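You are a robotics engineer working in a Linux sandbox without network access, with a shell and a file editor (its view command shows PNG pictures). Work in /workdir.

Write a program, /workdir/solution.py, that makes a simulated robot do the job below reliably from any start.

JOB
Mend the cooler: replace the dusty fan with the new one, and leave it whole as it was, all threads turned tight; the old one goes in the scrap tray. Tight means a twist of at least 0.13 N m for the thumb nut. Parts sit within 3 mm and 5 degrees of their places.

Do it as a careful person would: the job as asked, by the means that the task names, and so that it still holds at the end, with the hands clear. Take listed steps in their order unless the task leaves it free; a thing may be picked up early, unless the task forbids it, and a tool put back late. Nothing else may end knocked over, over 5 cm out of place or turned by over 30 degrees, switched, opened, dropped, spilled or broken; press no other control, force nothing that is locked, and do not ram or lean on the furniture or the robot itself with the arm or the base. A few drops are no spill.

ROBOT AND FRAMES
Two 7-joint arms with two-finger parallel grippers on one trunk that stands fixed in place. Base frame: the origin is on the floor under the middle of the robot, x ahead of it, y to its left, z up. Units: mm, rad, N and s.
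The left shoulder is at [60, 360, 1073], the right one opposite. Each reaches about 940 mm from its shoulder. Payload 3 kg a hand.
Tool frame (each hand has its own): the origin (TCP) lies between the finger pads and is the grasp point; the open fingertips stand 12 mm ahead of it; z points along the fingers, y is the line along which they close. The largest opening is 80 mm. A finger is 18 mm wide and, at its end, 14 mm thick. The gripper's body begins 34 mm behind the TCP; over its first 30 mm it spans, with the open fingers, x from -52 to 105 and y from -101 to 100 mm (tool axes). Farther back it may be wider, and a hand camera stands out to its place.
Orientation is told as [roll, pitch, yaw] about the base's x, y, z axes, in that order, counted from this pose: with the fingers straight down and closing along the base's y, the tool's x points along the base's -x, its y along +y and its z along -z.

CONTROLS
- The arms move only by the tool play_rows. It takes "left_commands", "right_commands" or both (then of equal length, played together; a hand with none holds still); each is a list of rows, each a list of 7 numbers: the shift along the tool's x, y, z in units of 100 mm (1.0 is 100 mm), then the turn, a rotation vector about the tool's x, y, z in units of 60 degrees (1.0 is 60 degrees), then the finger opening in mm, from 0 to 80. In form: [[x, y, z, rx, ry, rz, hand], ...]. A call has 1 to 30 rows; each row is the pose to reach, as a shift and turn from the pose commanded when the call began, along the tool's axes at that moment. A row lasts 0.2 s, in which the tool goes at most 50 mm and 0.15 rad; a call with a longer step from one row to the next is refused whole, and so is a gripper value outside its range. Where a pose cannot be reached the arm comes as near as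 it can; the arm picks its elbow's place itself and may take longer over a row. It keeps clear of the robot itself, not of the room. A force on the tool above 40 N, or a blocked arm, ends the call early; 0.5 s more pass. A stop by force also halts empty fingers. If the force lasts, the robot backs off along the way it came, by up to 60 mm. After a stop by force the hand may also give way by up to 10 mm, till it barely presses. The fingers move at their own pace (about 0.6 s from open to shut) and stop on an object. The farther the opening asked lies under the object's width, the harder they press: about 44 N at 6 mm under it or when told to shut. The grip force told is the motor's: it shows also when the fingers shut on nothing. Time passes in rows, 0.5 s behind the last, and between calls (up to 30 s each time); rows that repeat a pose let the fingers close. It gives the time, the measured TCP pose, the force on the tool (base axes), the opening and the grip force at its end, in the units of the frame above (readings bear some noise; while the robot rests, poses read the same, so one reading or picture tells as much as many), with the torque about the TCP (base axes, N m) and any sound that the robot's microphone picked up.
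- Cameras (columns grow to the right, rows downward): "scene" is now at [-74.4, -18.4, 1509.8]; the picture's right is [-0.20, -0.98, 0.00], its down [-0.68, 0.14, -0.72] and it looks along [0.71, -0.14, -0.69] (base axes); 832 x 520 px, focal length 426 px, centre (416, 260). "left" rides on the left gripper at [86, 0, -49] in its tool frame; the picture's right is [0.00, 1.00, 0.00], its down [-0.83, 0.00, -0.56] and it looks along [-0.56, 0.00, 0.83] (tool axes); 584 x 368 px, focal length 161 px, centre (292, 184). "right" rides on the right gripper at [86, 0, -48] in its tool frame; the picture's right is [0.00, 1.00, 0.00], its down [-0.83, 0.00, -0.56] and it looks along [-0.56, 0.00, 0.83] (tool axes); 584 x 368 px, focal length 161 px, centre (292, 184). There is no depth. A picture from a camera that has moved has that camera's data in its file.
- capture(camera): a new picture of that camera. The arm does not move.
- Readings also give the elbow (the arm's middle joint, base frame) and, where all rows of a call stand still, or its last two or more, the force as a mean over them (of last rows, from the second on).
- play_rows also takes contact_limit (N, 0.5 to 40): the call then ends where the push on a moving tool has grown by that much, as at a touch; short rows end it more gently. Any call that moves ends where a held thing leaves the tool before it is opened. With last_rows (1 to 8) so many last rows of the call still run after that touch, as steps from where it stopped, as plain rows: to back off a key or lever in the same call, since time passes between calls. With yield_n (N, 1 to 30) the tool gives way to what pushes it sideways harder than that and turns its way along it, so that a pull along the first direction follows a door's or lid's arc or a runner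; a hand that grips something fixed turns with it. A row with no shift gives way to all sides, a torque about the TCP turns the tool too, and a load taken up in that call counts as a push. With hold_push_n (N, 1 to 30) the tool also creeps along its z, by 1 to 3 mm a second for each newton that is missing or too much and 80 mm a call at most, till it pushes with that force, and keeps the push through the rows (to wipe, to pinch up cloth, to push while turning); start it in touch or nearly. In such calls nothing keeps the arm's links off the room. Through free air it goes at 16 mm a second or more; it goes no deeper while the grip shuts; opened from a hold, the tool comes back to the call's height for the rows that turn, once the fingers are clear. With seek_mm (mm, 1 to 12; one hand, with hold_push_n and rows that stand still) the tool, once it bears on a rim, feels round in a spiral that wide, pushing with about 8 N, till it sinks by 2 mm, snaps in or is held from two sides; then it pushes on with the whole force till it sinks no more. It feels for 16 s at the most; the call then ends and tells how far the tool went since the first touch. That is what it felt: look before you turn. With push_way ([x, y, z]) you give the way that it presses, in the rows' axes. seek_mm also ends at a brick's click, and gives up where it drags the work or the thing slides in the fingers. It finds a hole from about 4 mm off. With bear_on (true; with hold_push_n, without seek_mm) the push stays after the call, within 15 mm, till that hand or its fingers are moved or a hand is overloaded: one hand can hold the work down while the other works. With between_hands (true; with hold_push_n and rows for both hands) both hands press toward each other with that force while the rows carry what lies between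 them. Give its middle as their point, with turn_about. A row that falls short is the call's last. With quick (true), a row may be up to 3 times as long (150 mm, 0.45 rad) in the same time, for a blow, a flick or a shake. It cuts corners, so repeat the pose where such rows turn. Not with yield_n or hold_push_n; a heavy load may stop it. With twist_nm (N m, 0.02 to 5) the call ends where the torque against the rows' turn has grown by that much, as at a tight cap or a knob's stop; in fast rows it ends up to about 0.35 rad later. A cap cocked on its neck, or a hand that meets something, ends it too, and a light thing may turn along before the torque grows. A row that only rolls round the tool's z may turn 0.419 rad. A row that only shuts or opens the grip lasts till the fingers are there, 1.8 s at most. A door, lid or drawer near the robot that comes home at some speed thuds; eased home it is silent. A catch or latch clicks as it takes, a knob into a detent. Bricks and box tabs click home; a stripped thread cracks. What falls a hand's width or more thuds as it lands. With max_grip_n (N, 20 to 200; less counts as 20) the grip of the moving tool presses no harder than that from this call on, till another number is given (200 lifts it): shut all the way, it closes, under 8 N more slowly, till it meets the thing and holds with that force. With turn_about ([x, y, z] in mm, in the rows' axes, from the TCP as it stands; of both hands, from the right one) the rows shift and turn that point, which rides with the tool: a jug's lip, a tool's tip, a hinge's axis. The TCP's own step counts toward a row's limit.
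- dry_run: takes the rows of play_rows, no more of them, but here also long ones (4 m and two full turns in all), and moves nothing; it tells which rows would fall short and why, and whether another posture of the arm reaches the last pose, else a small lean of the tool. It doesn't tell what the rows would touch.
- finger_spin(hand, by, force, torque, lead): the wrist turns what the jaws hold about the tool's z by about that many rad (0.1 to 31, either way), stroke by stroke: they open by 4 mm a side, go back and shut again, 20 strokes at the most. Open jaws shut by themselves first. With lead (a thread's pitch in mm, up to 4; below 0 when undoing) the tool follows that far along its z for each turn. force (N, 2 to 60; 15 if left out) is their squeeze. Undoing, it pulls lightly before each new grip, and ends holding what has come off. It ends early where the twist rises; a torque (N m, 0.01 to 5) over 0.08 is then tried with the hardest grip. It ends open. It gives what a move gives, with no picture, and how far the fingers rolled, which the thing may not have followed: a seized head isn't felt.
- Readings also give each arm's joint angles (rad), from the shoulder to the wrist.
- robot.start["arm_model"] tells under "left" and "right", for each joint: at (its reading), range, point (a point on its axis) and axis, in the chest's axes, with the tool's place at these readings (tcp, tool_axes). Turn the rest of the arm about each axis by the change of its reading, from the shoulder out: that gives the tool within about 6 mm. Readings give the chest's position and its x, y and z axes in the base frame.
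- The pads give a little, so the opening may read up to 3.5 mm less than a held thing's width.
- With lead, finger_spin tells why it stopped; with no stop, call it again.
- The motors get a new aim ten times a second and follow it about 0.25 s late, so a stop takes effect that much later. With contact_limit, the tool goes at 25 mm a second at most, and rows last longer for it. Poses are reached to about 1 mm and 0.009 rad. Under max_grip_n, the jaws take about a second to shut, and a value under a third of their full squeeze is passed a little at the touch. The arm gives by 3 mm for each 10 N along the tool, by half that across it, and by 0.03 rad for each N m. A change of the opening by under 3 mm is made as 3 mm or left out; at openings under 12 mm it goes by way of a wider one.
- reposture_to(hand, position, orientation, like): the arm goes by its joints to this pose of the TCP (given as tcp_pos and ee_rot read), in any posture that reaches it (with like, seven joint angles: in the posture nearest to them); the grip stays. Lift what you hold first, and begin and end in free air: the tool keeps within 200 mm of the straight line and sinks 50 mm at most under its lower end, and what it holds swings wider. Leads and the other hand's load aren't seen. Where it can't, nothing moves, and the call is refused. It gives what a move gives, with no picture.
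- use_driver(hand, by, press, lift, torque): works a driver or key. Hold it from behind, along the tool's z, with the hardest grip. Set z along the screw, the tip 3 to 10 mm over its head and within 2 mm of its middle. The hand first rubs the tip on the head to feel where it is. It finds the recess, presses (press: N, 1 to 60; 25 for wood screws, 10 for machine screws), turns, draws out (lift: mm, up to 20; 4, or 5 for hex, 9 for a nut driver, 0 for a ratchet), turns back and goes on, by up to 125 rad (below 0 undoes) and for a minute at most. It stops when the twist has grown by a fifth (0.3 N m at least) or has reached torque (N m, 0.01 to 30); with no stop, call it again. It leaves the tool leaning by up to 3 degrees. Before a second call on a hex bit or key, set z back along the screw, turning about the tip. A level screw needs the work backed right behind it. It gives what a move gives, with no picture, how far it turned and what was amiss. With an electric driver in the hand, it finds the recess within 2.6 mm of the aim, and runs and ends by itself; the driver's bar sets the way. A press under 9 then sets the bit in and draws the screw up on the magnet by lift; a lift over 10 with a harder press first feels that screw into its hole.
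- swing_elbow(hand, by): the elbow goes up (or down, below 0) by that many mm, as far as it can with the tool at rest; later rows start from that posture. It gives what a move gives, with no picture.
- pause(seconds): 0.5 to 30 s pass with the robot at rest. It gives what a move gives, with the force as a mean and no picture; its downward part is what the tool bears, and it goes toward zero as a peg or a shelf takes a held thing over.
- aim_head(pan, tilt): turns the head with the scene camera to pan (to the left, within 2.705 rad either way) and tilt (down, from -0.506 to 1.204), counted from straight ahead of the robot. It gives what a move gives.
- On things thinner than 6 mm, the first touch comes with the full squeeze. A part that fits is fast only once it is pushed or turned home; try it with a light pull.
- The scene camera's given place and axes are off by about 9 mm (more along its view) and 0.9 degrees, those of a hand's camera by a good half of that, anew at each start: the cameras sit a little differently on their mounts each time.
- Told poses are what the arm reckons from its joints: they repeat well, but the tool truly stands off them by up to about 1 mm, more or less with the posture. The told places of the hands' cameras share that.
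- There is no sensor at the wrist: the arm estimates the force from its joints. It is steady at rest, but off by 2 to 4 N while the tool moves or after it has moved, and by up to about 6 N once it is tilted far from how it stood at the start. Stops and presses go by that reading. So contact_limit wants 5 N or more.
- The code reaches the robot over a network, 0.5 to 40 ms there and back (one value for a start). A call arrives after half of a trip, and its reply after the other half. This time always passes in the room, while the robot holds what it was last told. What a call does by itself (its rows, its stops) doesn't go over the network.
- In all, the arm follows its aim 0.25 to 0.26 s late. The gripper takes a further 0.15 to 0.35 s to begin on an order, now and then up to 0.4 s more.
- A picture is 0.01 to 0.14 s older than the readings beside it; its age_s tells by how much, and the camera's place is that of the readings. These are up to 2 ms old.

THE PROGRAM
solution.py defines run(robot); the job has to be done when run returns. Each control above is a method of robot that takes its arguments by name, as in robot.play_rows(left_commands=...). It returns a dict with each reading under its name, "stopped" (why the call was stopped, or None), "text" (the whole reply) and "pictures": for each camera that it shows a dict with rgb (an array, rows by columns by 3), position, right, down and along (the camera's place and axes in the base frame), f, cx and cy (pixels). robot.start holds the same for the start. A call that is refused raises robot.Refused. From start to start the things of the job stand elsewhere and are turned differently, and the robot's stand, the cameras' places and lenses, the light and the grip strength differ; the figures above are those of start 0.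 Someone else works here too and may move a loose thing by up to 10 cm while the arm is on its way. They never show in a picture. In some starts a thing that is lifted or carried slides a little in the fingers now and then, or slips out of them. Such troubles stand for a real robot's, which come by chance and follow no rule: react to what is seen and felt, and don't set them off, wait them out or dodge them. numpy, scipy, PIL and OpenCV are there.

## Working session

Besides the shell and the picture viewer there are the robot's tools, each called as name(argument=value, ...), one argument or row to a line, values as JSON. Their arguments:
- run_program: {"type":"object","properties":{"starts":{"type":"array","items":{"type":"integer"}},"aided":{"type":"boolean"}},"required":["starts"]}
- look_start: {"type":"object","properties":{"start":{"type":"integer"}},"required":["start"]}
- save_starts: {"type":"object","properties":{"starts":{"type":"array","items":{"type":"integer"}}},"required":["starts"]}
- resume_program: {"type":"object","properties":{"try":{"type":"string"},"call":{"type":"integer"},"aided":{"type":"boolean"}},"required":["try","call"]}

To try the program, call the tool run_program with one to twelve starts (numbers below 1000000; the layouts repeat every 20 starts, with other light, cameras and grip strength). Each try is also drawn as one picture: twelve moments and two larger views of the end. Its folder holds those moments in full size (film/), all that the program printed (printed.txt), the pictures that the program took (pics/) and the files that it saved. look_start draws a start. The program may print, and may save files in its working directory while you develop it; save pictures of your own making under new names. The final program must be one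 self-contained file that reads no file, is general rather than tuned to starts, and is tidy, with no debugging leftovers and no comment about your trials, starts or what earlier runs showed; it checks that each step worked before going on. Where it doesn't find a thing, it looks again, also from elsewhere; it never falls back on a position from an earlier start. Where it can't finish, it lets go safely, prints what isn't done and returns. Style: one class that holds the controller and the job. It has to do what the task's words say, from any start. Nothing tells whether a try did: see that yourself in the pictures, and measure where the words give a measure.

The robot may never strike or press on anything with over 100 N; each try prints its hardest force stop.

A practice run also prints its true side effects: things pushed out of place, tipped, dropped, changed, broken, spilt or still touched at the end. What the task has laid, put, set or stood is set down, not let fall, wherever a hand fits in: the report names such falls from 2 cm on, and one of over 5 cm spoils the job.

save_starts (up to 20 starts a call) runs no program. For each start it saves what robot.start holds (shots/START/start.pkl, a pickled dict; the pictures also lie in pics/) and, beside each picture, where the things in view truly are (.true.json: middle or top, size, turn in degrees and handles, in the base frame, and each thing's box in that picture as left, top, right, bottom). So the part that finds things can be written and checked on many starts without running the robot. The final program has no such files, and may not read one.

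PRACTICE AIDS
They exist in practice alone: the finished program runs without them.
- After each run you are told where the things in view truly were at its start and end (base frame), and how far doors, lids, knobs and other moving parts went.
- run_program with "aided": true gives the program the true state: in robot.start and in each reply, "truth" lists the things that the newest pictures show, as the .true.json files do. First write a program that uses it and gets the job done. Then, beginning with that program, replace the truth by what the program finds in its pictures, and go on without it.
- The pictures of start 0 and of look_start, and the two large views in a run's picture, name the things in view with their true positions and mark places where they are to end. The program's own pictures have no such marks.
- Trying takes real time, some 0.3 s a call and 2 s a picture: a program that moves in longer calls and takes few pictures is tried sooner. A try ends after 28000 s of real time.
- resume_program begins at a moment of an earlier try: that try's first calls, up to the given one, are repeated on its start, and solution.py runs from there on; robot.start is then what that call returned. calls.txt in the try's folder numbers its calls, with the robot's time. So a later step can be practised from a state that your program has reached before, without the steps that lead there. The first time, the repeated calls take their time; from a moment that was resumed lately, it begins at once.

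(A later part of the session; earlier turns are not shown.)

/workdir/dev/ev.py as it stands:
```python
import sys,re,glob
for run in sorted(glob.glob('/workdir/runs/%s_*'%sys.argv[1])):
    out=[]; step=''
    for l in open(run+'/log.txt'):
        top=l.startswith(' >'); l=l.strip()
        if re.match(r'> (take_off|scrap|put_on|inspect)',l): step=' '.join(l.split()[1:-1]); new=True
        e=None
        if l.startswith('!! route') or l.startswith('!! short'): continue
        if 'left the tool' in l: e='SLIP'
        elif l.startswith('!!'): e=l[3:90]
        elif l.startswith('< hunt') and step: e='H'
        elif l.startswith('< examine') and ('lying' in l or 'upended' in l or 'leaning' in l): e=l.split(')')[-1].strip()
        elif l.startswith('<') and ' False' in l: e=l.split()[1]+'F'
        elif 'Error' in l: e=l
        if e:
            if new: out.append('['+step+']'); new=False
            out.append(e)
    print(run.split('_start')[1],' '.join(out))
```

run_program(
  starts=[120,121,123,127,130,131,134,137,138,142,148,159],
  aided=true,
)

```text
start 120: the program ran to its end; ended at 1045 s after 503 calls; force stops 0; side effects: none; picture: runs/036_start120/film.png
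truly, at the start (base frame, mm): new fan middle [717.0, 61.0, 746.0], turned 139.0 degrees; copper heat pipe middle [798.0, -131.0, 762.0], turned -90.0 degrees; clamp bar middle [790.0, -78.0, 777.0], turned -90.0 degrees; thumb nut middle [790.0, -48.0, 781.0], turned -90.0 degrees; thumb nut middle [790.0, -108.0, 781.0], turned -90.0 degrees; dusty fan middle [754.0, -172.0, 760.0], turned -90.0 degrees; scrap tray top [797.0, -345.0, 744.0], turned -90.0 degrees; rubber foot middle [657.0, 265.0, 746.0], turned -95.0 degrees; rubber foot middle [717.0, 265.0, 746.0], turned -81.0 degrees; plug block middle [787.0, 265.0, 750.0], turned -82.0 degrees; battery cover middle [737.0, 345.0, 750.0], turned 2.0 degrees; scrap tray middle [797.0, -345.0, 751.0], turned -90.0 degrees; battery cell middle [645.0, 450.0, 753.0], turned -180.0 degrees
truly, at the end (base frame, mm): new fan middle [754.0, -172.0, 760.0], turned -90.0 degrees; copper heat pipe middle [798.0, -131.0, 762.0], turned -90.0 degrees; clamp bar middle [790.0, -78.0, 777.0], turned -90.0 degrees; thumb nut middle [790.0, -48.0, 781.0], turned 64.0 degrees; thumb nut middle [790.0, -108.0, 781.0], turned 70.0 degrees; dusty fan middle [799.0, -346.0, 750.0], turned -90.0 degrees; scrap tray top [797.0, -345.0, 744.0], turned -90.0 degrees; battery cell middle [645.0, 450.0, 753.0], turned -180.0 degrees; scrap tray middle [797.0, -345.0, 751.0], turned -90.0 degrees; rubber foot middle [657.0, 265.0, 746.0], turned -95.0 degrees; cell holder middle [653.0, 550.0, 745.0], turned -90.0 degrees
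Done: the cooler has its new fan and the dusty one lies in the scrap tray.

start 121: the program ran to its end; ended at 1064 s after 491 calls; force stops 0; side effects: none; picture: runs/036_start121/film.png
truly, at the start (base frame, mm): new fan middle [463.0, 60.0, 746.0], turned -150.0 degrees; copper heat pipe middle [548.0, -131.0, 762.0], turned -90.0 degrees; clamp bar middle [540.0, -78.0, 777.0], turned -90.0 degrees; thumb nut middle [540.0, -48.0, 781.0], turned -90.0 degrees; thumb nut middle [540.0, -108.0, 781.0], turned -90.0 degrees; dusty fan middle [504.0, -172.0, 760.0], turned -90.0 degrees; scrap tray top [547.0, -345.0, 744.0], turned -90.0 degrees; scrap tray middle [547.0, -345.0, 751.0], turned -90.0 degrees; rubber foot middle [407.0, 265.0, 746.0], turned -95.0 degrees; rubber foot middle [467.0, 265.0, 746.0], turned -81.0 degrees; leaflet middle [766.0, -172.0, 873.0], turned -88.0 degrees; plug block middle [537.0, 265.0, 750.0], turned -82.0 degrees
truly, at the end (base frame, mm): new fan middle [504.0, -172.0, 760.0], turned -90.0 degrees; copper heat pipe middle [549.0, -131.0, 762.0], turned -90.0 degrees; clamp bar middle [541.0, -77.0, 777.0], turned -90.0 degrees; thumb nut middle [540.0, -48.0, 781.0], turned -79.0 degrees; thumb nut middle [540.0, -108.0, 781.0], turned -48.0 degrees; dusty fan middle [549.0, -346.0, 750.0], turned -90.0 degrees; scrap tray top [547.0, -345.0, 744.0], turned -90.0 degrees; scrap tray middle [547.0, -345.0, 751.0], turned -90.0 degrees; battery cell middle [395.0, 450.0, 753.0], turned -180.0 degrees; battery cover middle [487.0, 345.0, 750.0], turned 2.0 degrees; rubber foot middle [407.0, 265.0, 746.0], turned -95.0 degrees; protection board middle [442.0, 550.0, 753.0], turned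 -90.0 degrees; leaflet middle [766.0, -172.0, 873.0], turned -88.0 degrees; rubber foot middle [467.0, 265.0, 746.0], turned -81.0 degrees; cell holder middle [403.0, 550.0, 745.0], turned -90.0 degrees; plug block middle [537.0, 265.0, 750.0], turned -82.0 degrees
Done: the cooler has its new fan and the dusty one lies in the scrap tray.

start 123: the program ran to its end; ended at 1296 s after 519 calls; force stops 0; side effects: none; picture: runs/036_start123/film.png
truly, at the start (base frame, mm): new fan middle [538.0, 3.0, 746.0], turned -32.0 degrees; copper heat pipe middle [698.0, -131.0, 762.0], turned -90.0 degrees; clamp bar middle [690.0, -78.0, 777.0], turned -90.0 degrees; thumb nut middle [690.0, -48.0, 781.0], turned -90.0 degrees; thumb nut middle [690.0, -108.0, 781.0], turned -90.0 degrees; dusty fan middle [654.0, -172.0, 760.0], turned -90.0 degrees; scrap tray top [697.0, -345.0, 744.0], turned -90.0 degrees; plug block middle [687.0, 265.0, 750.0], turned -82.0 degrees; rubber foot middle [617.0, 265.0, 746.0], turned -81.0 degrees; rubber foot middle [557.0, 265.0, 746.0], turned -95.0 degrees; battery cover middle [637.0, 345.0, 750.0], turned 2.0 degrees; scrap tray middle [697.0, -345.0, 751.0], turned -90.0 degrees; battery cell middle [545.0, 450.0, 753.0], turned -180.0 degrees
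truly, at the end (base frame, mm): new fan middle [654.0, -171.0, 760.0], turned -90.0 degrees; copper heat pipe middle [698.0, -131.0, 762.0], turned -90.0 degrees; clamp bar middle [690.0, -78.0, 777.0], turned -89.0 degrees; thumb nut middle [690.0, -48.0, 781.0], turned -20.0 degrees; thumb nut middle [690.0, -108.0, 781.0], turned 38.0 degrees; dusty fan middle [698.0, -346.0, 750.0], turned -89.0 degrees; scrap tray top [697.0, -345.0, 744.0], turned -90.0 degrees; battery cell middle [545.0, 450.0, 753.0], turned -180.0 degrees; scrap tray middle [697.0, -345.0, 751.0], turned -90.0 degrees; rubber foot middle [557.0, 265.0, 746.0], turned -95.0 degrees; cell holder middle [553.0, 550.0, 745.0], turned -90.0 degrees; battery cover middle [637.0, 345.0, 750.0], turned 2.0 degrees; protection board middle [592.0, 550.0, 753.0], turned -90.0 degrees; rubber foot middle [617.0, 265.0, 746.0], turned -81.0 degrees
Done: the cooler has its new fan and the dusty one lies in the scrap tray.

start 127: the program ran to its end; ended at 1367 s after 554 calls; force stops 0; side effects: none; picture: runs/036_start127/film.png
truly, at the start (base frame, mm): new fan middle [583.0, 162.0, 746.0], turned -35.0 degrees; copper heat pipe middle [548.0, -131.0, 762.0], turned -90.0 degrees; clamp bar middle [540.0, -78.0, 777.0], turned -90.0 degrees; thumb nut middle [540.0, -48.0, 781.0], turned -90.0 degrees; thumb nut middle [540.0, -108.0, 781.0], turned -90.0 degrees; dusty fan middle [504.0, -172.0, 760.0], turned -90.0 degrees; scrap tray top [547.0, -345.0, 744.0], turned -90.0 degrees; scrap tray middle [547.0, -345.0, 751.0], turned -90.0 degrees; leaflet middle [758.0, -242.0, 873.0], turned -98.0 degrees; rubber foot middle [407.0, 265.0, 746.0], turned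 -95.0 degrees; rubber foot middle [467.0, 265.0, 746.0], turned -81.0 degrees; plug block middle [537.0, 265.0, 750.0], turned -82.0 degrees; battery cover middle [487.0, 345.0, 750.0], turned 2.0 degrees
truly, at the end (base frame, mm): new fan middle [504.0, -172.0, 760.0], turned -90.0 degrees; copper heat pipe middle [548.0, -131.0, 762.0], turned -90.0 degrees; clamp bar middle [541.0, -78.0, 777.0], turned -90.0 degrees; thumb nut middle [540.0, -48.0, 781.0], turned -57.0 degrees; thumb nut middle [540.0, -108.0, 781.0], turned -112.0 degrees; dusty fan middle [547.0, -346.0, 750.0], turned -90.0 degrees; scrap tray top [547.0, -345.0, 744.0], turned -90.0 degrees; scrap tray middle [547.0, -345.0, 751.0], turned -90.0 degrees; battery cell middle [395.0, 450.0, 753.0], turned 180.0 degrees; leaflet middle [758.0, -242.0, 873.0], turned -98.0 degrees; battery cover middle [487.0, 345.0, 750.0], turned 2.0 degrees; rubber foot middle [407.0, 265.0, 746.0], turned -95.0 degrees; protection board middle [442.0, 550.0, 753.0], turned -90.0 degrees; rubber foot middle [467.0, 265.0, 746.0], turned -81.0 degrees; cell holder middle [403.0, 550.0, 745.0], turned -90.0 degrees; plug block middle [537.0, 265.0, 750.0], turned -82.0 degrees
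Done: the cooler has its new fan and the dusty one lies in the scrap tray.

start 130: the program ran to its end; ended at 934 s after 484 calls; force stops 0; side effects: none; picture: runs/036_start130/film.png
truly, at the start (base frame, mm): new fan middle [637.0, -15.0, 746.0], turned 100.0 degrees; copper heat pipe middle [698.0, -231.0, 762.0], turned -90.0 degrees; clamp bar middle [690.0, -178.0, 777.0], turned -90.0 degrees; thumb nut middle [690.0, -148.0, 781.0], turned -90.0 degrees; thumb nut middle [690.0, -208.0, 781.0], turned -90.0 degrees; dusty fan middle [654.0, -272.0, 760.0], turned -90.0 degrees; scrap tray top [697.0, -445.0, 744.0], turned -90.0 degrees; rubber foot middle [557.0, 165.0, 746.0], turned -95.0 degrees; scrap tray middle [697.0, -445.0, 751.0], turned -90.0 degrees; rubber foot middle [617.0, 165.0, 746.0], turned -81.0 degrees; battery cover middle [637.0, 245.0, 750.0], turned 2.0 degrees; plug block middle [687.0, 165.0, 750.0], turned -82.0 degrees; battery cell middle [545.0, 350.0, 753.0], turned -180.0 degrees
truly, at the end (base frame, mm): new fan middle [654.0, -271.0, 760.0], turned -90.0 degrees; copper heat pipe middle [698.0, -231.0, 762.0], turned -90.0 degrees; clamp bar middle [691.0, -177.0, 777.0], turned -90.0 degrees; thumb nut middle [690.0, -148.0, 781.0], turned 32.0 degrees; thumb nut middle [690.0, -208.0, 781.0], turned 99.0 degrees; dusty fan middle [697.0, -446.0, 750.0], turned -90.0 degrees; scrap tray top [697.0, -445.0, 744.0], turned -90.0 degrees; battery cell middle [545.0, 350.0, 753.0], turned -180.0 degrees; cell holder middle [553.0, 450.0, 745.0], turned -90.0 degrees; protection board middle [592.0, 450.0, 753.0], turned -90.0 degrees; scrap tray middle [697.0, -445.0, 751.0],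 turned -90.0 degrees; battery cover middle [637.0, 245.0, 750.0], turned 2.0 degrees; rubber foot middle [557.0, 165.0, 746.0], turned -95.0 degrees
Done: the cooler has its new fan and the dusty one lies in the scrap tray.

start 131: the program ran to its end; ended at 1214 s after 530 calls; force stops 0; side effects: none; picture: runs/036_start131/film.png
truly, at the start (base frame, mm): new fan middle [505.0, 151.0, 746.0], turned -31.0 degrees; copper heat pipe middle [598.0, -131.0, 762.0], turned -90.0 degrees; clamp bar middle [590.0, -78.0, 777.0], turned -90.0 degrees; thumb nut middle [590.0, -48.0, 781.0], turned -90.0 degrees; thumb nut middle [590.0, -108.0, 781.0], turned -90.0 degrees; dusty fan middle [554.0, -172.0, 760.0], turned -90.0 degrees; scrap tray top [597.0, -345.0, 744.0], turned -90.0 degrees; scrap tray middle [597.0, -345.0, 751.0], turned -90.0 degrees; rubber foot middle [517.0, 265.0, 746.0], turned -81.0 degrees; plug block middle [587.0, 265.0, 750.0], turned -82.0 degrees; rubber foot middle [457.0, 265.0, 746.0], turned -95.0 degrees; battery cover middle [537.0, 345.0, 750.0], turned 2.0 degrees; leaflet middle [819.0, -84.0, 873.0], turned -99.0 degrees; battery cell middle [445.0, 450.0, 753.0], turned -180.0 degrees
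truly, at the end (base frame, mm): new fan middle [554.0, -172.0, 760.0], turned -90.0 degrees; copper heat pipe middle [599.0, -131.0, 762.0], turned -90.0 degrees; clamp bar middle [591.0, -77.0, 777.0], turned -90.0 degrees; thumb nut middle [590.0, -48.0, 781.0], turned 130.0 degrees; thumb nut middle [590.0, -108.0, 781.0], turned 50.0 degrees; dusty fan middle [598.0, -346.0, 750.0], turned -89.0 degrees; scrap tray top [597.0, -345.0, 744.0], turned -90.0 degrees; scrap tray middle [597.0, -345.0, 751.0], turned -90.0 degrees; battery cell middle [445.0, 450.0, 753.0], turned -180.0 degrees; battery cover middle [537.0, 345.0, 750.0], turned 2.0 degrees; rubber foot middle [457.0, 265.0, 746.0], turned -95.0 degrees; protection board middle [492.0, 550.0, 753.0], turned -90.0 degrees; cell holder middle [453.0, 550.0, 745.0], turned -90.0 degrees; rubber foot middle [517.0, 265.0, 746.0], turned -81.0 degrees; plug block middle [587.0, 265.0, 750.0], turned -82.0 degrees; leaflet middle [819.0, -84.0, 873.0], turned -99.0 degrees
Done: the cooler has its new fan and the dusty one lies in the scrap tray.

start 134: the program ran to its end; ended at 933 s after 475 calls; force stops 0; side effects: none; picture: runs/036_start134/film.png
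truly, at the start (base frame, mm): new fan middle [334.0, -219.0, 746.0], turned 15.0 degrees; copper heat pipe middle [498.0, -131.0, 762.0], turned -90.0 degrees; clamp bar middle [490.0, -78.0, 777.0], turned -90.0 degrees; thumb nut middle [490.0, -48.0, 781.0], turned -90.0 degrees; thumb nut middle [490.0, -108.0, 781.0], turned -90.0 degrees; dusty fan middle [454.0, -172.0, 760.0], turned -90.0 degrees; scrap tray top [497.0, -345.0, 744.0], turned -90.0 degrees; leaflet middle [756.0, -68.0, 873.0], turned -94.0 degrees; scrap tray middle [497.0, -345.0, 751.0], turned -90.0 degrees; plug block middle [487.0, 265.0, 750.0], turned -82.0 degrees; rubber foot middle [417.0, 265.0, 746.0], turned -81.0 degrees
truly, at the end (base frame, mm): new fan middle [454.0, -172.0, 760.0], turned -90.0 degrees; copper heat pipe middle [498.0, -130.0, 762.0], turned -90.0 degrees; clamp bar middle [490.0, -77.0, 777.0], turned -90.0 degrees; thumb nut middle [490.0, -48.0, 781.0], turned 38.0 degrees; thumb nut middle [490.0, -108.0, 781.0], turned 45.0 degrees; dusty fan middle [498.0, -345.0, 750.0], turned -90.0 degrees; scrap tray top [497.0, -345.0, 744.0], turned -90.0 degrees; scrap tray middle [497.0, -345.0, 751.0], turned -90.0 degrees; battery cover middle [437.0, 345.0, 750.0], turned 2.0 degrees; battery cell middle [345.0, 450.0, 753.0], turned -180.0 degrees; protection board middle [392.0, 550.0, 753.0], turned -90.0 degrees; rubber foot middle [417.0, 265.0, 746.0], turned -81.0 degrees; rubber foot middle [357.0, 265.0, 746.0], turned -95.0 degrees; plug block middle [487.0, 265.0, 750.0], turned -82.0 degrees; cell holder middle [353.0, 550.0, 745.0], turned -90.0 degrees; leaflet middle [756.0, -68.0, 873.0], turned -94.0 degrees
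Done: the cooler has its new fan and the dusty one lies in the scrap tray.

start 137: the program ran to its end; ended at 936 s after 477 calls; force stops 0; side effects: none; picture: runs/036_start137/film.png
truly, at the start (base frame, mm): new fan middle [609.0, 125.0, 746.0], turned -27.0 degrees; copper heat pipe middle [648.0, -131.0, 762.0], turned -90.0 degrees; clamp bar middle [640.0, -78.0, 777.0], turned -90.0 degrees; thumb nut middle [640.0, -48.0, 781.0], turned -90.0 degrees; thumb nut middle [640.0, -108.0, 781.0], turned -90.0 degrees; dusty fan middle [604.0, -172.0, 760.0], turned -90.0 degrees; scrap tray top [647.0, -345.0, 744.0], turned -90.0 degrees; scrap tray middle [647.0, -345.0, 751.0], turned -90.0 degrees; plug block middle [637.0, 265.0, 750.0], turned -82.0 degrees; rubber foot middle [567.0, 265.0, 746.0], turned -81.0 degrees; rubber foot middle [507.0, 265.0, 746.0], turned -95.0 degrees; battery cover middle [587.0, 345.0, 750.0], turned 2.0 degrees; battery cell middle [495.0, 450.0, 753.0], turned -180.0 degrees
truly, at the end (base frame, mm): new fan middle [604.0, -171.0, 760.0], turned -90.0 degrees; copper heat pipe middle [649.0, -131.0, 762.0], turned -90.0 degrees; clamp bar middle [640.0, -77.0, 777.0], turned -90.0 degrees; thumb nut middle [640.0, -48.0, 781.0], turned 36.0 degrees; thumb nut middle [640.0, -108.0, 781.0], turned 37.0 degrees; dusty fan middle [649.0, -345.0, 750.0], turned -90.0 degrees; scrap tray top [647.0, -345.0, 744.0], turned -90.0 degrees; scrap tray middle [647.0, -345.0, 751.0], turned -90.0 degrees; battery cell middle [495.0, 450.0, 753.0], turned -180.0 degrees; rubber foot middle [507.0, 265.0, 746.0], turned -95.0 degrees; battery cover middle [587.0, 345.0, 750.0], turned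 2.0 degrees; cell holder middle [503.0, 550.0, 745.0], turned -90.0 degrees; protection board middle [542.0, 550.0, 753.0], turned -90.0 degrees; rubber foot middle [567.0, 265.0, 746.0], turned -81.0 degrees; plug block middle [637.0, 265.0, 750.0], turned -82.0 degrees
Done: the cooler has its new fan and the dusty one lies in the scrap tray.

start 138: the program ran to its end; ended at 778 s after 490 calls; force stops 0; side effects: none; picture: runs/036_start138/film.png
truly, at the start (base frame, mm): new fan middle [525.0, 8.0, 746.0], turned -138.0 degrees; copper heat pipe middle [548.0, -181.0, 762.0], turned -90.0 degrees; clamp bar middle [540.0, -128.0, 777.0], turned -90.0 degrees; thumb nut middle [540.0, -98.0, 781.0], turned -90.0 degrees; thumb nut middle [540.0, -158.0, 781.0], turned -90.0 degrees; dusty fan middle [504.0, -222.0, 760.0], turned -90.0 degrees; scrap tray top [547.0, -395.0, 744.0], turned -90.0 degrees; scrap tray middle [547.0, -395.0, 751.0], turned -90.0 degrees; plug block middle [537.0, 215.0, 750.0], turned -82.0 degrees; rubber foot middle [467.0, 215.0, 746.0], turned -81.0 degrees; rubber foot middle [407.0, 215.0, 746.0], turned -95.0 degrees; battery cover middle [487.0, 295.0, 750.0], turned 2.0 degrees; leaflet middle [804.0, -143.0, 873.0], turned -99.0 degrees
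truly, at the end (base frame, mm): new fan middle [504.0, -222.0, 760.0], turned -90.0 degrees; copper heat pipe middle [549.0, -180.0, 762.0], turned -90.0 degrees; clamp bar middle [640.0, -258.0, 746.0], turned -90.0 degrees; thumb nut middle [631.0, -28.0, 746.0], turned 77.0 degrees; thumb nut middle [381.0, -159.0, 746.0], turned 75.0 degrees; dusty fan middle [548.0, -396.0, 750.0], turned -90.0 degrees; scrap tray top [547.0, -395.0, 744.0], turned -90.0 degrees; scrap tray middle [547.0, -395.0, 751.0], turned -90.0 degrees; battery cell middle [395.0, 400.0, 753.0], turned -180.0 degrees; protection board middle [442.0, 500.0, 753.0], turned -90.0 degrees; cell holder middle [403.0, 500.0, 745.0], turned -90.0 degrees; battery cover middle [487.0, 295.0, 750.0], turned 2.0 degrees; rubber foot middle [407.0, 215.0, 746.0], turned -95.0 degrees; rubber foot middle [467.0, 215.0, 746.0], turned -81.0 degrees; leaflet middle [804.0, -143.0, 873.0], turned -99.0 degrees; plug block middle [537.0, 215.0, 750.0], turned -82.0 degrees
Stopped: the clamp bar would not go into its place. Not done: fit the clamp bar; tighten the right thumb nut; tighten the left thumb nut; check the whole.

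start 142: the program ran to its end; ended at 1144 s after 511 calls; force stops 0; side effects: none; picture: runs/036_start142/film.png
truly, at the start (base frame, mm): new fan middle [432.0, -89.0, 746.0], turned 96.0 degrees; copper heat pipe middle [598.0, -131.0, 762.0], turned -90.0 degrees; clamp bar middle [590.0, -78.0, 777.0], turned -90.0 degrees; thumb nut middle [590.0, -48.0, 781.0], turned -90.0 degrees; thumb nut middle [590.0, -108.0, 781.0], turned -90.0 degrees; dusty fan middle [554.0, -172.0, 760.0], turned -90.0 degrees; scrap tray top [597.0, -345.0, 744.0], turned -90.0 degrees; scrap tray middle [597.0, -345.0, 751.0], turned -90.0 degrees; rubber foot middle [457.0, 265.0, 746.0], turned -95.0 degrees; rubber foot middle [517.0, 265.0, 746.0], turned -81.0 degrees; plug block middle [587.0, 265.0, 750.0], turned -82.0 degrees; battery cover middle [537.0, 345.0, 750.0], turned 2.0 degrees; leaflet middle [794.0, -213.0, 873.0], turned -83.0 degrees
truly, at the end (base frame, mm): new fan middle [554.0, -172.0, 760.0], turned -90.0 degrees; copper heat pipe middle [598.0, -131.0, 762.0], turned -90.0 degrees; clamp bar middle [590.0, -77.0, 777.0], turned -90.0 degrees; thumb nut middle [590.0, -48.0, 781.0], turned 40.0 degrees; thumb nut middle [590.0, -108.0, 781.0], turned 59.0 degrees; dusty fan middle [598.0, -345.0, 750.0], turned -89.0 degrees; scrap tray top [597.0, -345.0, 744.0], turned -90.0 degrees; scrap tray middle [597.0, -345.0, 751.0], turned -90.0 degrees; battery cell middle [445.0, 450.0, 753.0], turned -180.0 degrees; battery cover middle [537.0, 345.0, 750.0], turned 2.0 degrees; rubber foot middle [457.0, 265.0, 746.0], turned -95.0 degrees; protection board middle [492.0, 550.0, 753.0], turned -90.0 degrees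; cell holder middle [453.0, 550.0, 745.0], turned -90.0 degrees; leaflet middle [794.0, -213.0, 873.0], turned -83.0 degrees; rubber foot middle [517.0, 265.0, 746.0], turned -81.0 degrees; plug block middle [587.0, 265.0, 750.0], turned -82.0 degrees
Done: the cooler has its new fan and the dusty one lies in the scrap tray.

start 148: the program ran to its end; ended at 1023 s after 562 calls; force stops 0; side effects: none; picture: runs/036_start148/film.png
truly, at the start (base frame, mm): new fan middle [702.0, 131.0, 746.0], turned 84.0 degrees; copper heat pipe middle [698.0, -131.0, 762.0], turned -90.0 degrees; clamp bar middle [690.0, -78.0, 777.0], turned -90.0 degrees; thumb nut middle [690.0, -48.0, 781.0], turned -90.0 degrees; thumb nut middle [690.0, -108.0, 781.0], turned -90.0 degrees; dusty fan middle [654.0, -172.0, 760.0], turned -90.0 degrees; scrap tray top [697.0, -345.0, 744.0], turned -90.0 degrees; rubber foot middle [557.0, 265.0, 746.0], turned -95.0 degrees; rubber foot middle [617.0, 265.0, 746.0], turned -81.0 degrees; plug block middle [687.0, 265.0, 750.0], turned -82.0 degrees; battery cover middle [637.0, 345.0, 750.0], turned 2.0 degrees; battery cell middle [545.0, 450.0, 753.0], turned -180.0 degrees; scrap tray middle [697.0, -345.0, 751.0], turned -90.0 degrees
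truly, at the end (base frame, mm): new fan middle [654.0, -172.0, 760.0], turned -90.0 degrees; copper heat pipe middle [698.0, -131.0, 762.0], turned -90.0 degrees; clamp bar middle [690.0, -77.0, 777.0], turned -90.0 degrees; thumb nut middle [690.0, -48.0, 781.0], turned 42.0 degrees; thumb nut middle [690.0, -108.0, 781.0], turned 52.0 degrees; dusty fan middle [698.0, -346.0, 750.0], turned -90.0 degrees; scrap tray top [697.0, -345.0, 744.0], turned -90.0 degrees; battery cell middle [545.0, 450.0, 753.0], turned -180.0 degrees; scrap tray middle [697.0, -345.0, 751.0], turned -90.0 degrees; rubber foot middle [557.0, 265.0, 746.0], turned -95.0 degrees; cell holder middle [553.0, 550.0, 745.0], turned -90.0 degrees; battery cover middle [637.0, 345.0, 750.0], turned 2.0 degrees; protection board middle [592.0, 550.0, 753.0], turned -90.0 degrees; rubber foot middle [617.0, 265.0, 746.0], turned -81.0 degrees
Done: the cooler has its new fan and the dusty one lies in the scrap tray.

start 159: the program ran to its end; ended at 1199 s after 546 calls; force stops 0; side effects: none; picture: runs/036_start159/film.png
truly, at the start (base frame, mm): new fan middle [698.0, 60.0, 746.0], turned 24.0 degrees; copper heat pipe middle [548.0, -181.0, 762.0], turned -90.0 degrees; clamp bar middle [540.0, -128.0, 777.0], turned -90.0 degrees; thumb nut middle [540.0, -98.0, 781.0], turned -90.0 degrees; thumb nut middle [540.0, -158.0, 781.0], turned -90.0 degrees; dusty fan middle [504.0, -222.0, 760.0], turned -90.0 degrees; scrap tray top [547.0, -395.0, 744.0], turned -90.0 degrees; scrap tray middle [547.0, -395.0, 751.0], turned -90.0 degrees; plug block middle [537.0, 215.0, 750.0], turned -82.0 degrees; rubber foot middle [467.0, 215.0, 746.0], turned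 -81.0 degrees; leaflet middle [759.0, -262.0, 873.0], turned -83.0 degrees; rubber foot middle [407.0, 215.0, 746.0], turned -95.0 degrees; battery cover middle [487.0, 295.0, 750.0], turned 2.0 degrees
truly, at the end (base frame, mm): new fan middle [504.0, -222.0, 760.0], turned -90.0 degrees; copper heat pipe middle [548.0, -181.0, 762.0], turned -90.0 degrees; clamp bar middle [540.0, -127.0, 777.0], turned -90.0 degrees; thumb nut middle [540.0, -98.0, 781.0], turned 73.0 degrees; thumb nut middle [540.0, -158.0, 781.0], turned 40.0 degrees; dusty fan middle [548.0, -395.0, 750.0], turned -90.0 degrees; scrap tray top [547.0, -395.0, 744.0], turned -90.0 degrees; scrap tray middle [547.0, -395.0, 751.0], turned -90.0 degrees; battery cell middle [395.0, 400.0, 753.0], turned -180.0 degrees; leaflet middle [759.0, -262.0, 873.0], turned -83.0 degrees; protection board middle [442.0, 500.0, 753.0], turned -90.0 degrees; cell holder middle [403.0, 500.0, 745.0], turned -90.0 degrees; battery cover middle [487.0, 295.0, 750.0], turned 2.0 degrees; rubber foot middle [407.0, 215.0, 746.0], turned -95.0 degrees; rubber foot middle [467.0, 215.0, 746.0], turned -81.0 degrees; plug block middle [537.0, 215.0, 750.0], turned -82.0 degrees
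Done: the cooler has its new fan and the dusty one lies in the scrap tray.
```

```bash
cd /workdir; python dev/ev.py 036; awk '/> put_on clamp/{n++} n>=1' runs/036_start138/log.txt | cut -c1-200 | head -90; grep -n "take_off clamp" -A40 runs/036_start138/log.txt | grep -v " fit \[" | tail -14 | cut -c1-200
```

```text
120 
121 
123 [put_on left thumb nut] H
127 [put_on new fan] reach_forF pickF H
130 
131 [put_on left thumb nut] H H
134 
137 
138 [put_on clamp bar] H
142 
148 [put_on heat pipe] insertF
159 [put_on right thumb nut] H H
 > put_on clamp bar t=549
   > locate clamp bar t=554
     fit [59, 60] (79.2 20.5 0.1 | 0.0 0.0 0.0) q 0.00 
     fit [59, 60] (90.0 8.2 2.0 | -0.0 -0.0 1.3) q 0.05 
     fit [59, 60] (90.0 8.2 2.0 | 0.0 0.0 -178.7) q 0.05 
     fit [59, 60] (88.4 7.3 8.9 | 8.0 15.1 4.3) q 0.06 
     fit [59, 60] (89.3 8.4 2.3 | 1.7 15.3 2.6) q 0.08 
     fit [59, 60] (88.5 5.1 11.0 | -1.1 14.8 -1.0) q 0.03 
     fit [59, 60] (87.9 8.5 11.7 | -15.3 -1.0 1.1) q 0.02 
     fit [59, 60] (87.4 4.7 20.1 | 14.4 4.1 2.8) q 0.05 
     fit [59, 60] (91.2 9.1 -7.9 | -1.7 15.2 -0.1) q 0.08 
     > hunt clamp bar view [0] t=560
       fit [61] (2.6 -102.8 -0.0 | -0.0 0.1 0.5) q 0.61 
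       fit [61] (2.7 -94.1 -0.0 | 0.0 0.0 -0.7) q 0.59 
       fit [61] (-31.6 -90.2 0.0 | -0.0 0.0 23.8) q 0.62 
       fit [61] (-0.3 48.7 14.0 | 0.0 -0.0 89.6) q 0.36 
       fit [61] (-11.0 49.7 14.0 | 0.0 -0.0 86.6) q 0.42 
       fit [61] (-3.8 -96.4 14.0 | -0.0 0.1 0.4) q 0.66 
       fit [61] (4.5 -94.7 26.0 | -0.0 0.0 1.4) q 0.57 
       fit [61] (-13.4 47.3 26.0 | -0.0 -0.0 87.3) q 0.35 
       fit [61] (4.4 -86.4 26.0 | 0.0 0.0 0.8) q 0.57 
       fit [61] (-32.8 -107.5 -0.0 | -0.0 0.0 -156.8) q 0.45 
       fit [61] (-7.1 -82.2 0.0 | 0.0 0.0 176.5) q 0.62 
       fit [61] (-21.5 -99.9 -0.0 | 0.0 0.0 42.2) q 0.59 
       fit [61] (-13.9 -79.0 14.0 | 0.0 0.0 177.1) q 0.64 
       fit [61] (-38.5 -102.5 14.0 | -0.0 0.0 -157.1) q 0.45 
       fit [61] (-5.1 56.3 14.0 | 0.0 0.0 85.5) q 0.54 
       fit [61] (-19.8 -76.4 26.0 | 0.0 0.0 178.1) q 0.70 
       fit [61] (-10.5 54.2 26.0 | 0.0 0.0 85.7) q 0.61 
       fit [61] (-19.7 -107.5 26.0 | 0.0 0.0 -177.7) q 0.61 
       fit [62] (6.0 -93.3 0.0 | -0.0 0.0 0.3) q 0.61 
       fit [62] (6.1 -102.7 -0.0 | 0.0 0.0 0.7) q 0.64 
       fit [62] (5.9 -83.0 0.0 | 0.0 -0.0 0.5) q 0.61 
       fit [62] (-2.5 -96.4 14.0 | -0.1 0.1 0.4) q 0.67 
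       fit [62] (15.1 -7.7 14.0 | 0.0 0.0 179.2) q 0.38 
       fit [62] (-2.5 -81.9 14.0 | -0.0 0.0 0.4) q 0.61 
       fit [62] (-9.7 -91.3 26.0 | -0.0 0.1 -1.1) q 0.61 
       fit [62] (24.8 -235.4 26.0 | 0.1 0.0 167.7) q 0.25 
       fit [62] (-1.2 -233.3 26.0 | -0.0 -0.0 96.6) q 0.32 
       fit [62] (28.8 -36.5 0.0 | 0.0 0.0 3.8) q 0.55 
       fit [62] (-20.8 -104.4 0.0 | -0.0 0.0 -75.6) q 0.48 
       fit [62] (-2.8 -105.5 0.0 | 0.0 0.1 -171.9) q 0.48 
       fit [62] (-27.9 -100.8 14.0 | -0.0 -0.0 -76.1) q 0.45 
       fit [62] (-11.9 -103.4 14.0 | 0.0 0.1 -173.7) q 0.46 
       fit [62] (19.1 -36.9 14.0 | 0.0 0.0 3.9) q 0.59 
       fit [62] (-19.1 -76.9 26.0 | 0.0 0.1 -178.1) q 0.48 
       fit [62] (-19.5 -101.6 26.0 | 0.0 0.1 -175.3) q 0.55 
       fit [62] (10.0 -30.9 26.0 | 0.0 0.0 3.4) q 0.55 
     < hunt  ('(108.0 -24.1 0.0 | 0.0 0.0 -0.1)', [([106.8, -24.4, 6.1], 0.0, 0)])
     fit [63, 64] (107.3 -24.5 -0.5 | -0.0 -0.1 0.0) q 0.81 
     fit [63, 64] (107.3 -24.5 -0.5 | -0.0 -0.1 0.0) q 0.81 
     fit [63, 64] (107.3 -24.5 -0.5 | 0.0 0.1 -180.0) q 0.81 
   < locate  ('(107.3 -24.5 -0.5 | -0.0 -0.1 0.0)', [([106.8, -24.4, 6.1], 0.0, 0)])
   > pick clamp bar t=578
     > reach_for clamp bar -0.00 t=578
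     < reach_for True ('right', '(107.7 -23.9 17.4 | 0.0 0.1 0.0)')
     shut 24 20.9
   < pick True 
   > lay_aside clamp bar t=587
     > free_spot clamp bar [0] t=587
     < free_spot (99.8 -130.1 0.0 | 0.0 0.0 0.0) 
     > set_down clamp bar (99.8 -130.1 0.0 | 0.0 0.0 0.0) t=587
       > feel_down (99.8 -130.1 17.5 | 0.0 0.0 0.0) 8 t=589
       < feel_down -0.31 ('(100.9 -129.6 17.2 | 0.0 0.1 0.0)', [0.2, 0.1, 2.5], 20.9)
     < set_down True 
   > locate clamp bar t=595
     fit [65, 66] (98.7 -129.5 0.1 | -0.1 -0.0 -0.1) q 0.84 
     fit [65, 66] (98.7 -129.5 0.1 | -0.1 -0.0 -0.1) q 0.84 
     fit [65, 66] (98.7 -129.5 0.1 | 0.1 0.0 179.9) q 0.84 
   < locate  ('(98.7 -129.5 0.1 | -0.1 -0.0 -0.1)', [([98.8, -129.4, 6.1], 0.0, 0)])
   > pick clamp bar t=600
     > reach_for clamp bar -0.00 t=600
     < reach_for True ('right', '(98.7 -128.8 17.0 | 0.0 -0.3 -0.5)')
     shut 24 20.9
   < pick True 
   > lay_aside clamp bar t=609
     > free_spot clamp bar [0] t=609
     < free_spot (99.8 -130.1 0.0 | 0.0 0.0 -0.5) 
     > set_down clamp bar (99.8 -130.1 0.0 | 0.0 0.0 -0.5) t=609
       > feel_down (99.8 -130.1 17.5 | 0.0 0.0 -0.5) 8 t=610
       < feel_down -0.41 ('(99.6 -129.8 17.1 | -0.1 -0.3 -0.5)', [-0.1, 0.6, 2.0], 20.9)
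     < set_down True 
   > locate clamp bar t=616
     fit [67, 68] (99.8 -129.7 -0.1 | -0.0 -0.0 -0.2) q 0.83 
     fit [67, 68] (99.8 -129.7 -0.1 | -0.0 -0.0 -0.2) q 0.83 
     fit [67, 68] (99.8 -129.7 -0.1 | 0.0 0.0 179.8) q 0.83 
   < locate  ('(99.8 -129.7 -0.1 | -0.0 -0.0 -0.2)', [([99.8, -129.4, 6.1], 0.0, 0)])
   > pick clamp bar t=621
     > reach_for clamp bar -0.00 t=621
     < reach_for True ('right', '(100.0 -129.8 17.4 | 0.0 0.0 0.1)')
173-   < locate  ('(0.1 -0.1 14.0 | 0.7 -0.1 -0.3)', [([7.8, -53.4, 22.1], 0.0, 0)])
174-   > pick heat pipe t=404
175-     > reach_for heat pipe -0.00 t=404
176-     < reach_for True ('right', '(27.1 -26.4 35.1 | -0.2 -0.3 89.6)')
177-     shut 9 8.5
178-   < pick True 
179-   > lay_aside heat pipe t=413
180-     > free_spot heat pipe [0] t=413
181-     < free_spot (-139.8 140.2 0.0 | 0.0 0.0 -0.4) 
182-     > set_down heat pipe (-139.8 140.2 0.0 | 0.0 0.0 -0.4) t=413
183-       > feel_down (-113.2 114.0 21.0 | 0.0 0.0 89.6) 8 t=417
184-       < feel_down -1.51 ('(-112.1 114.2 19.5 | 0.3 0.2 89.5)', [-1.9, 0.0, 0.8], 8.5)
185-     < set_down True 
186-   > locate heat pipe t=423
```

```bash
cd /workdir; cat dev/off.py; grep -n "take_off clamp" -A22 runs/036_start138/log.txt | grep -v " fit \[" | head -30 | cut -c1-200
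```

```text
import sys,pickle; sys.path.insert(0,'/workdir/dev')
from main import *
import main
from mont import mont,bright
np.set_printoptions(suppress=True,precision=2,linewidth=200)
def views(run):
    out=[]
    for p in pickle.load(open(f'/workdir/runs/{run}/views.pkl','rb')):
        v=SimpleNamespace(**p); v.rgb=v.rgb.astype('f4'); v.mask=np.unpackbits(v.mask).reshape(v.rgb.shape[:2]); out.append(v)
    return out
def rel(B,T):
    sh,tu=between(B,T); return '(%.2f %.2f %.2f | %.1f %.1f %.1f)'%(*sh,*np.degrees(Rotation.from_rotvec(tu).as_euler('xyz')))
def overlay(view,S,pose,size=420,pad=10):
    e=trace(view,S,pose,2); uv=project(view,apply(pose,e.points)); c=(uv.min(0)+uv.max(0))/2; h=(uv.max(0)-uv.min(0)).max()/2+pad; z=size/2/h
    M=np.array([[z,0,size/2-z*c[0]],[0,z,size/2-z*c[1]]]); im=(view.rgb/255)**.75*255*(.75+.25*view.mask[...,None]); im=cv2.warpAffine(im.astype('u1'),M,(size,size),flags=cv2.INTER_CUBIC)
    for q,p,a in zip(uv,e.pixels,e.across):
        col=(0,0,255) if norm(a)==0 else (0,255,0) if norm(q-p)<.8 else (255,0,255)
        cv2.circle(im,tuple((M@[*q,1]).round().astype(int).tolist()),1,col,-1)
    cv2.putText(im,'%.2f'%e.quality,(4,14),0,.5,(255,255,0),1); return im
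class Fake:
    """replays old shots"""
    Refused=KeyError
    def __init__(s): s.start=pickle.load(open('/workdir/shots/1/start.pkl','rb'))
    def capture(s,camera): return {'pictures':{camera:s.p}}
def old(c,p):
    c.robot.p=p; c.reading=dict(c.reading); c.reading['right_tcp_pos']=p['tcp'][0]; c.reading['right_ee_rot']=Rotation.from_matrix(p['tcp'][1]@DOWN[:3,:3]).as_euler('xyz'); c.reading['right_width']=p.get('width',30); return c.look()
import re,glob
def locates(run):
    """(name, views, pose) for each locate of a run that ended"""
    V=views(run); out=[]; name=None
    for l in open(f'/workdir/runs/{run}/log.txt'):
        m=re.search(r'> locate (.*) t=',l)
        if m: name=m[1].replace('left ','').replace('right ','')
        m=re.search(r'fit \[(\d+), (\d+)\]',l)
        if m: ids=[int(m[1]),int(m[2])]
        m=re.search(r"< locate  \('\((.*?)\)'",l)
        if m:
            x=[float(a) for a in m[1].replace('|','').split()]; B=V[ids[0]].board
            out.append(SimpleNamespace(run=run,name=name,ids=ids,views=[V[i] for i in ids],x=x,B=B,pose=B@frame(x[:3],Rotation.from_euler('xyz',x[3:],degrees=True).as_rotvec())))
    return out
def offsets(L,S,groups,reach=2):
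    """mean outward offset (mm) and z offset of groups of points"""
    from scipy.optimize import least_squares
    rows=[]
    for l in L:
        for v in l.views:
            e=trace(v,S,l.pose,reach); n=np.c_[S[:,3:5],np.zeros(len(S))]
            d=lambda D: ((project(v,apply(l.pose,e.points+D))-project(v,apply(l.pose,e.points)))*e.across).sum(1)
            rows.append(np.c_[d(n),d(np.array([0,0,1.])),-misfit(v,e,l.pose),norm(e.across,axis=1)])
    R=np.array(rows)
    for name,g in groups:
        r=R[:,g].reshape(-1,4); k=r[:,3]>0
        if k.sum()<4: print('   ',name,'none'); continue
        r=r[k]; x=least_squares(lambda x:np.r_[r[:,:2]@x-r[:,2],x[1]*.3],[0,0],loss='cauchy',f_scale=.3).x; x1=least_squares(lambda x:r[:,0]*x-r[:,2],[0],loss='cauchy',f_scale=.3).x
        print('   ',name,'found %.2f w %.2f out %.2f | out %.2f z %.2f res %.2f'%(k.mean(),r[:,3].mean(),x1[0],*x,np.median(abs(r[:,:2]@x-r[:,2])/r[:,3])))
146: > take_off clamp bar t=362
147-   > locate clamp bar t=366
151-   < locate  ('(0.1 -0.6 30.0 | -0.0 0.0 0.0)', [([-0.2, -0.4, 37.1], 0.0, 0)])
152-   > pick clamp bar t=373
153-     > reach_for clamp bar -0.00 t=373
154-     < reach_for True ('right', '(0.5 -0.5 47.9 | 0.3 0.1 89.9)')
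155-     shut 6 4.8
156-   < pick True 
157-   > lay_aside clamp bar t=382
158-     > free_spot clamp bar [0] t=382
159-     < free_spot (80.0 19.9 0.0 | 0.0 0.0 -0.1) 
160-     > set_down clamp bar (80.0 19.9 0.0 | 0.0 0.0 -0.1) t=382
161-       > feel_down (80.0 19.9 17.5 | 0.0 0.0 89.9) 8 t=384
162-       < feel_down 1.89 ('(80.4 20.2 19.4 | 0.1 -0.2 89.9)', [-0.6, -0.8, 3.3], 4.6)
163-     < set_down True 
164-   > locate clamp bar t=389
168-   < locate  ('(79.2 20.5 0.1 | -0.0 -0.0 0.0)', [([78.8, 20.6, 6.1], 0.0, 0)])
```

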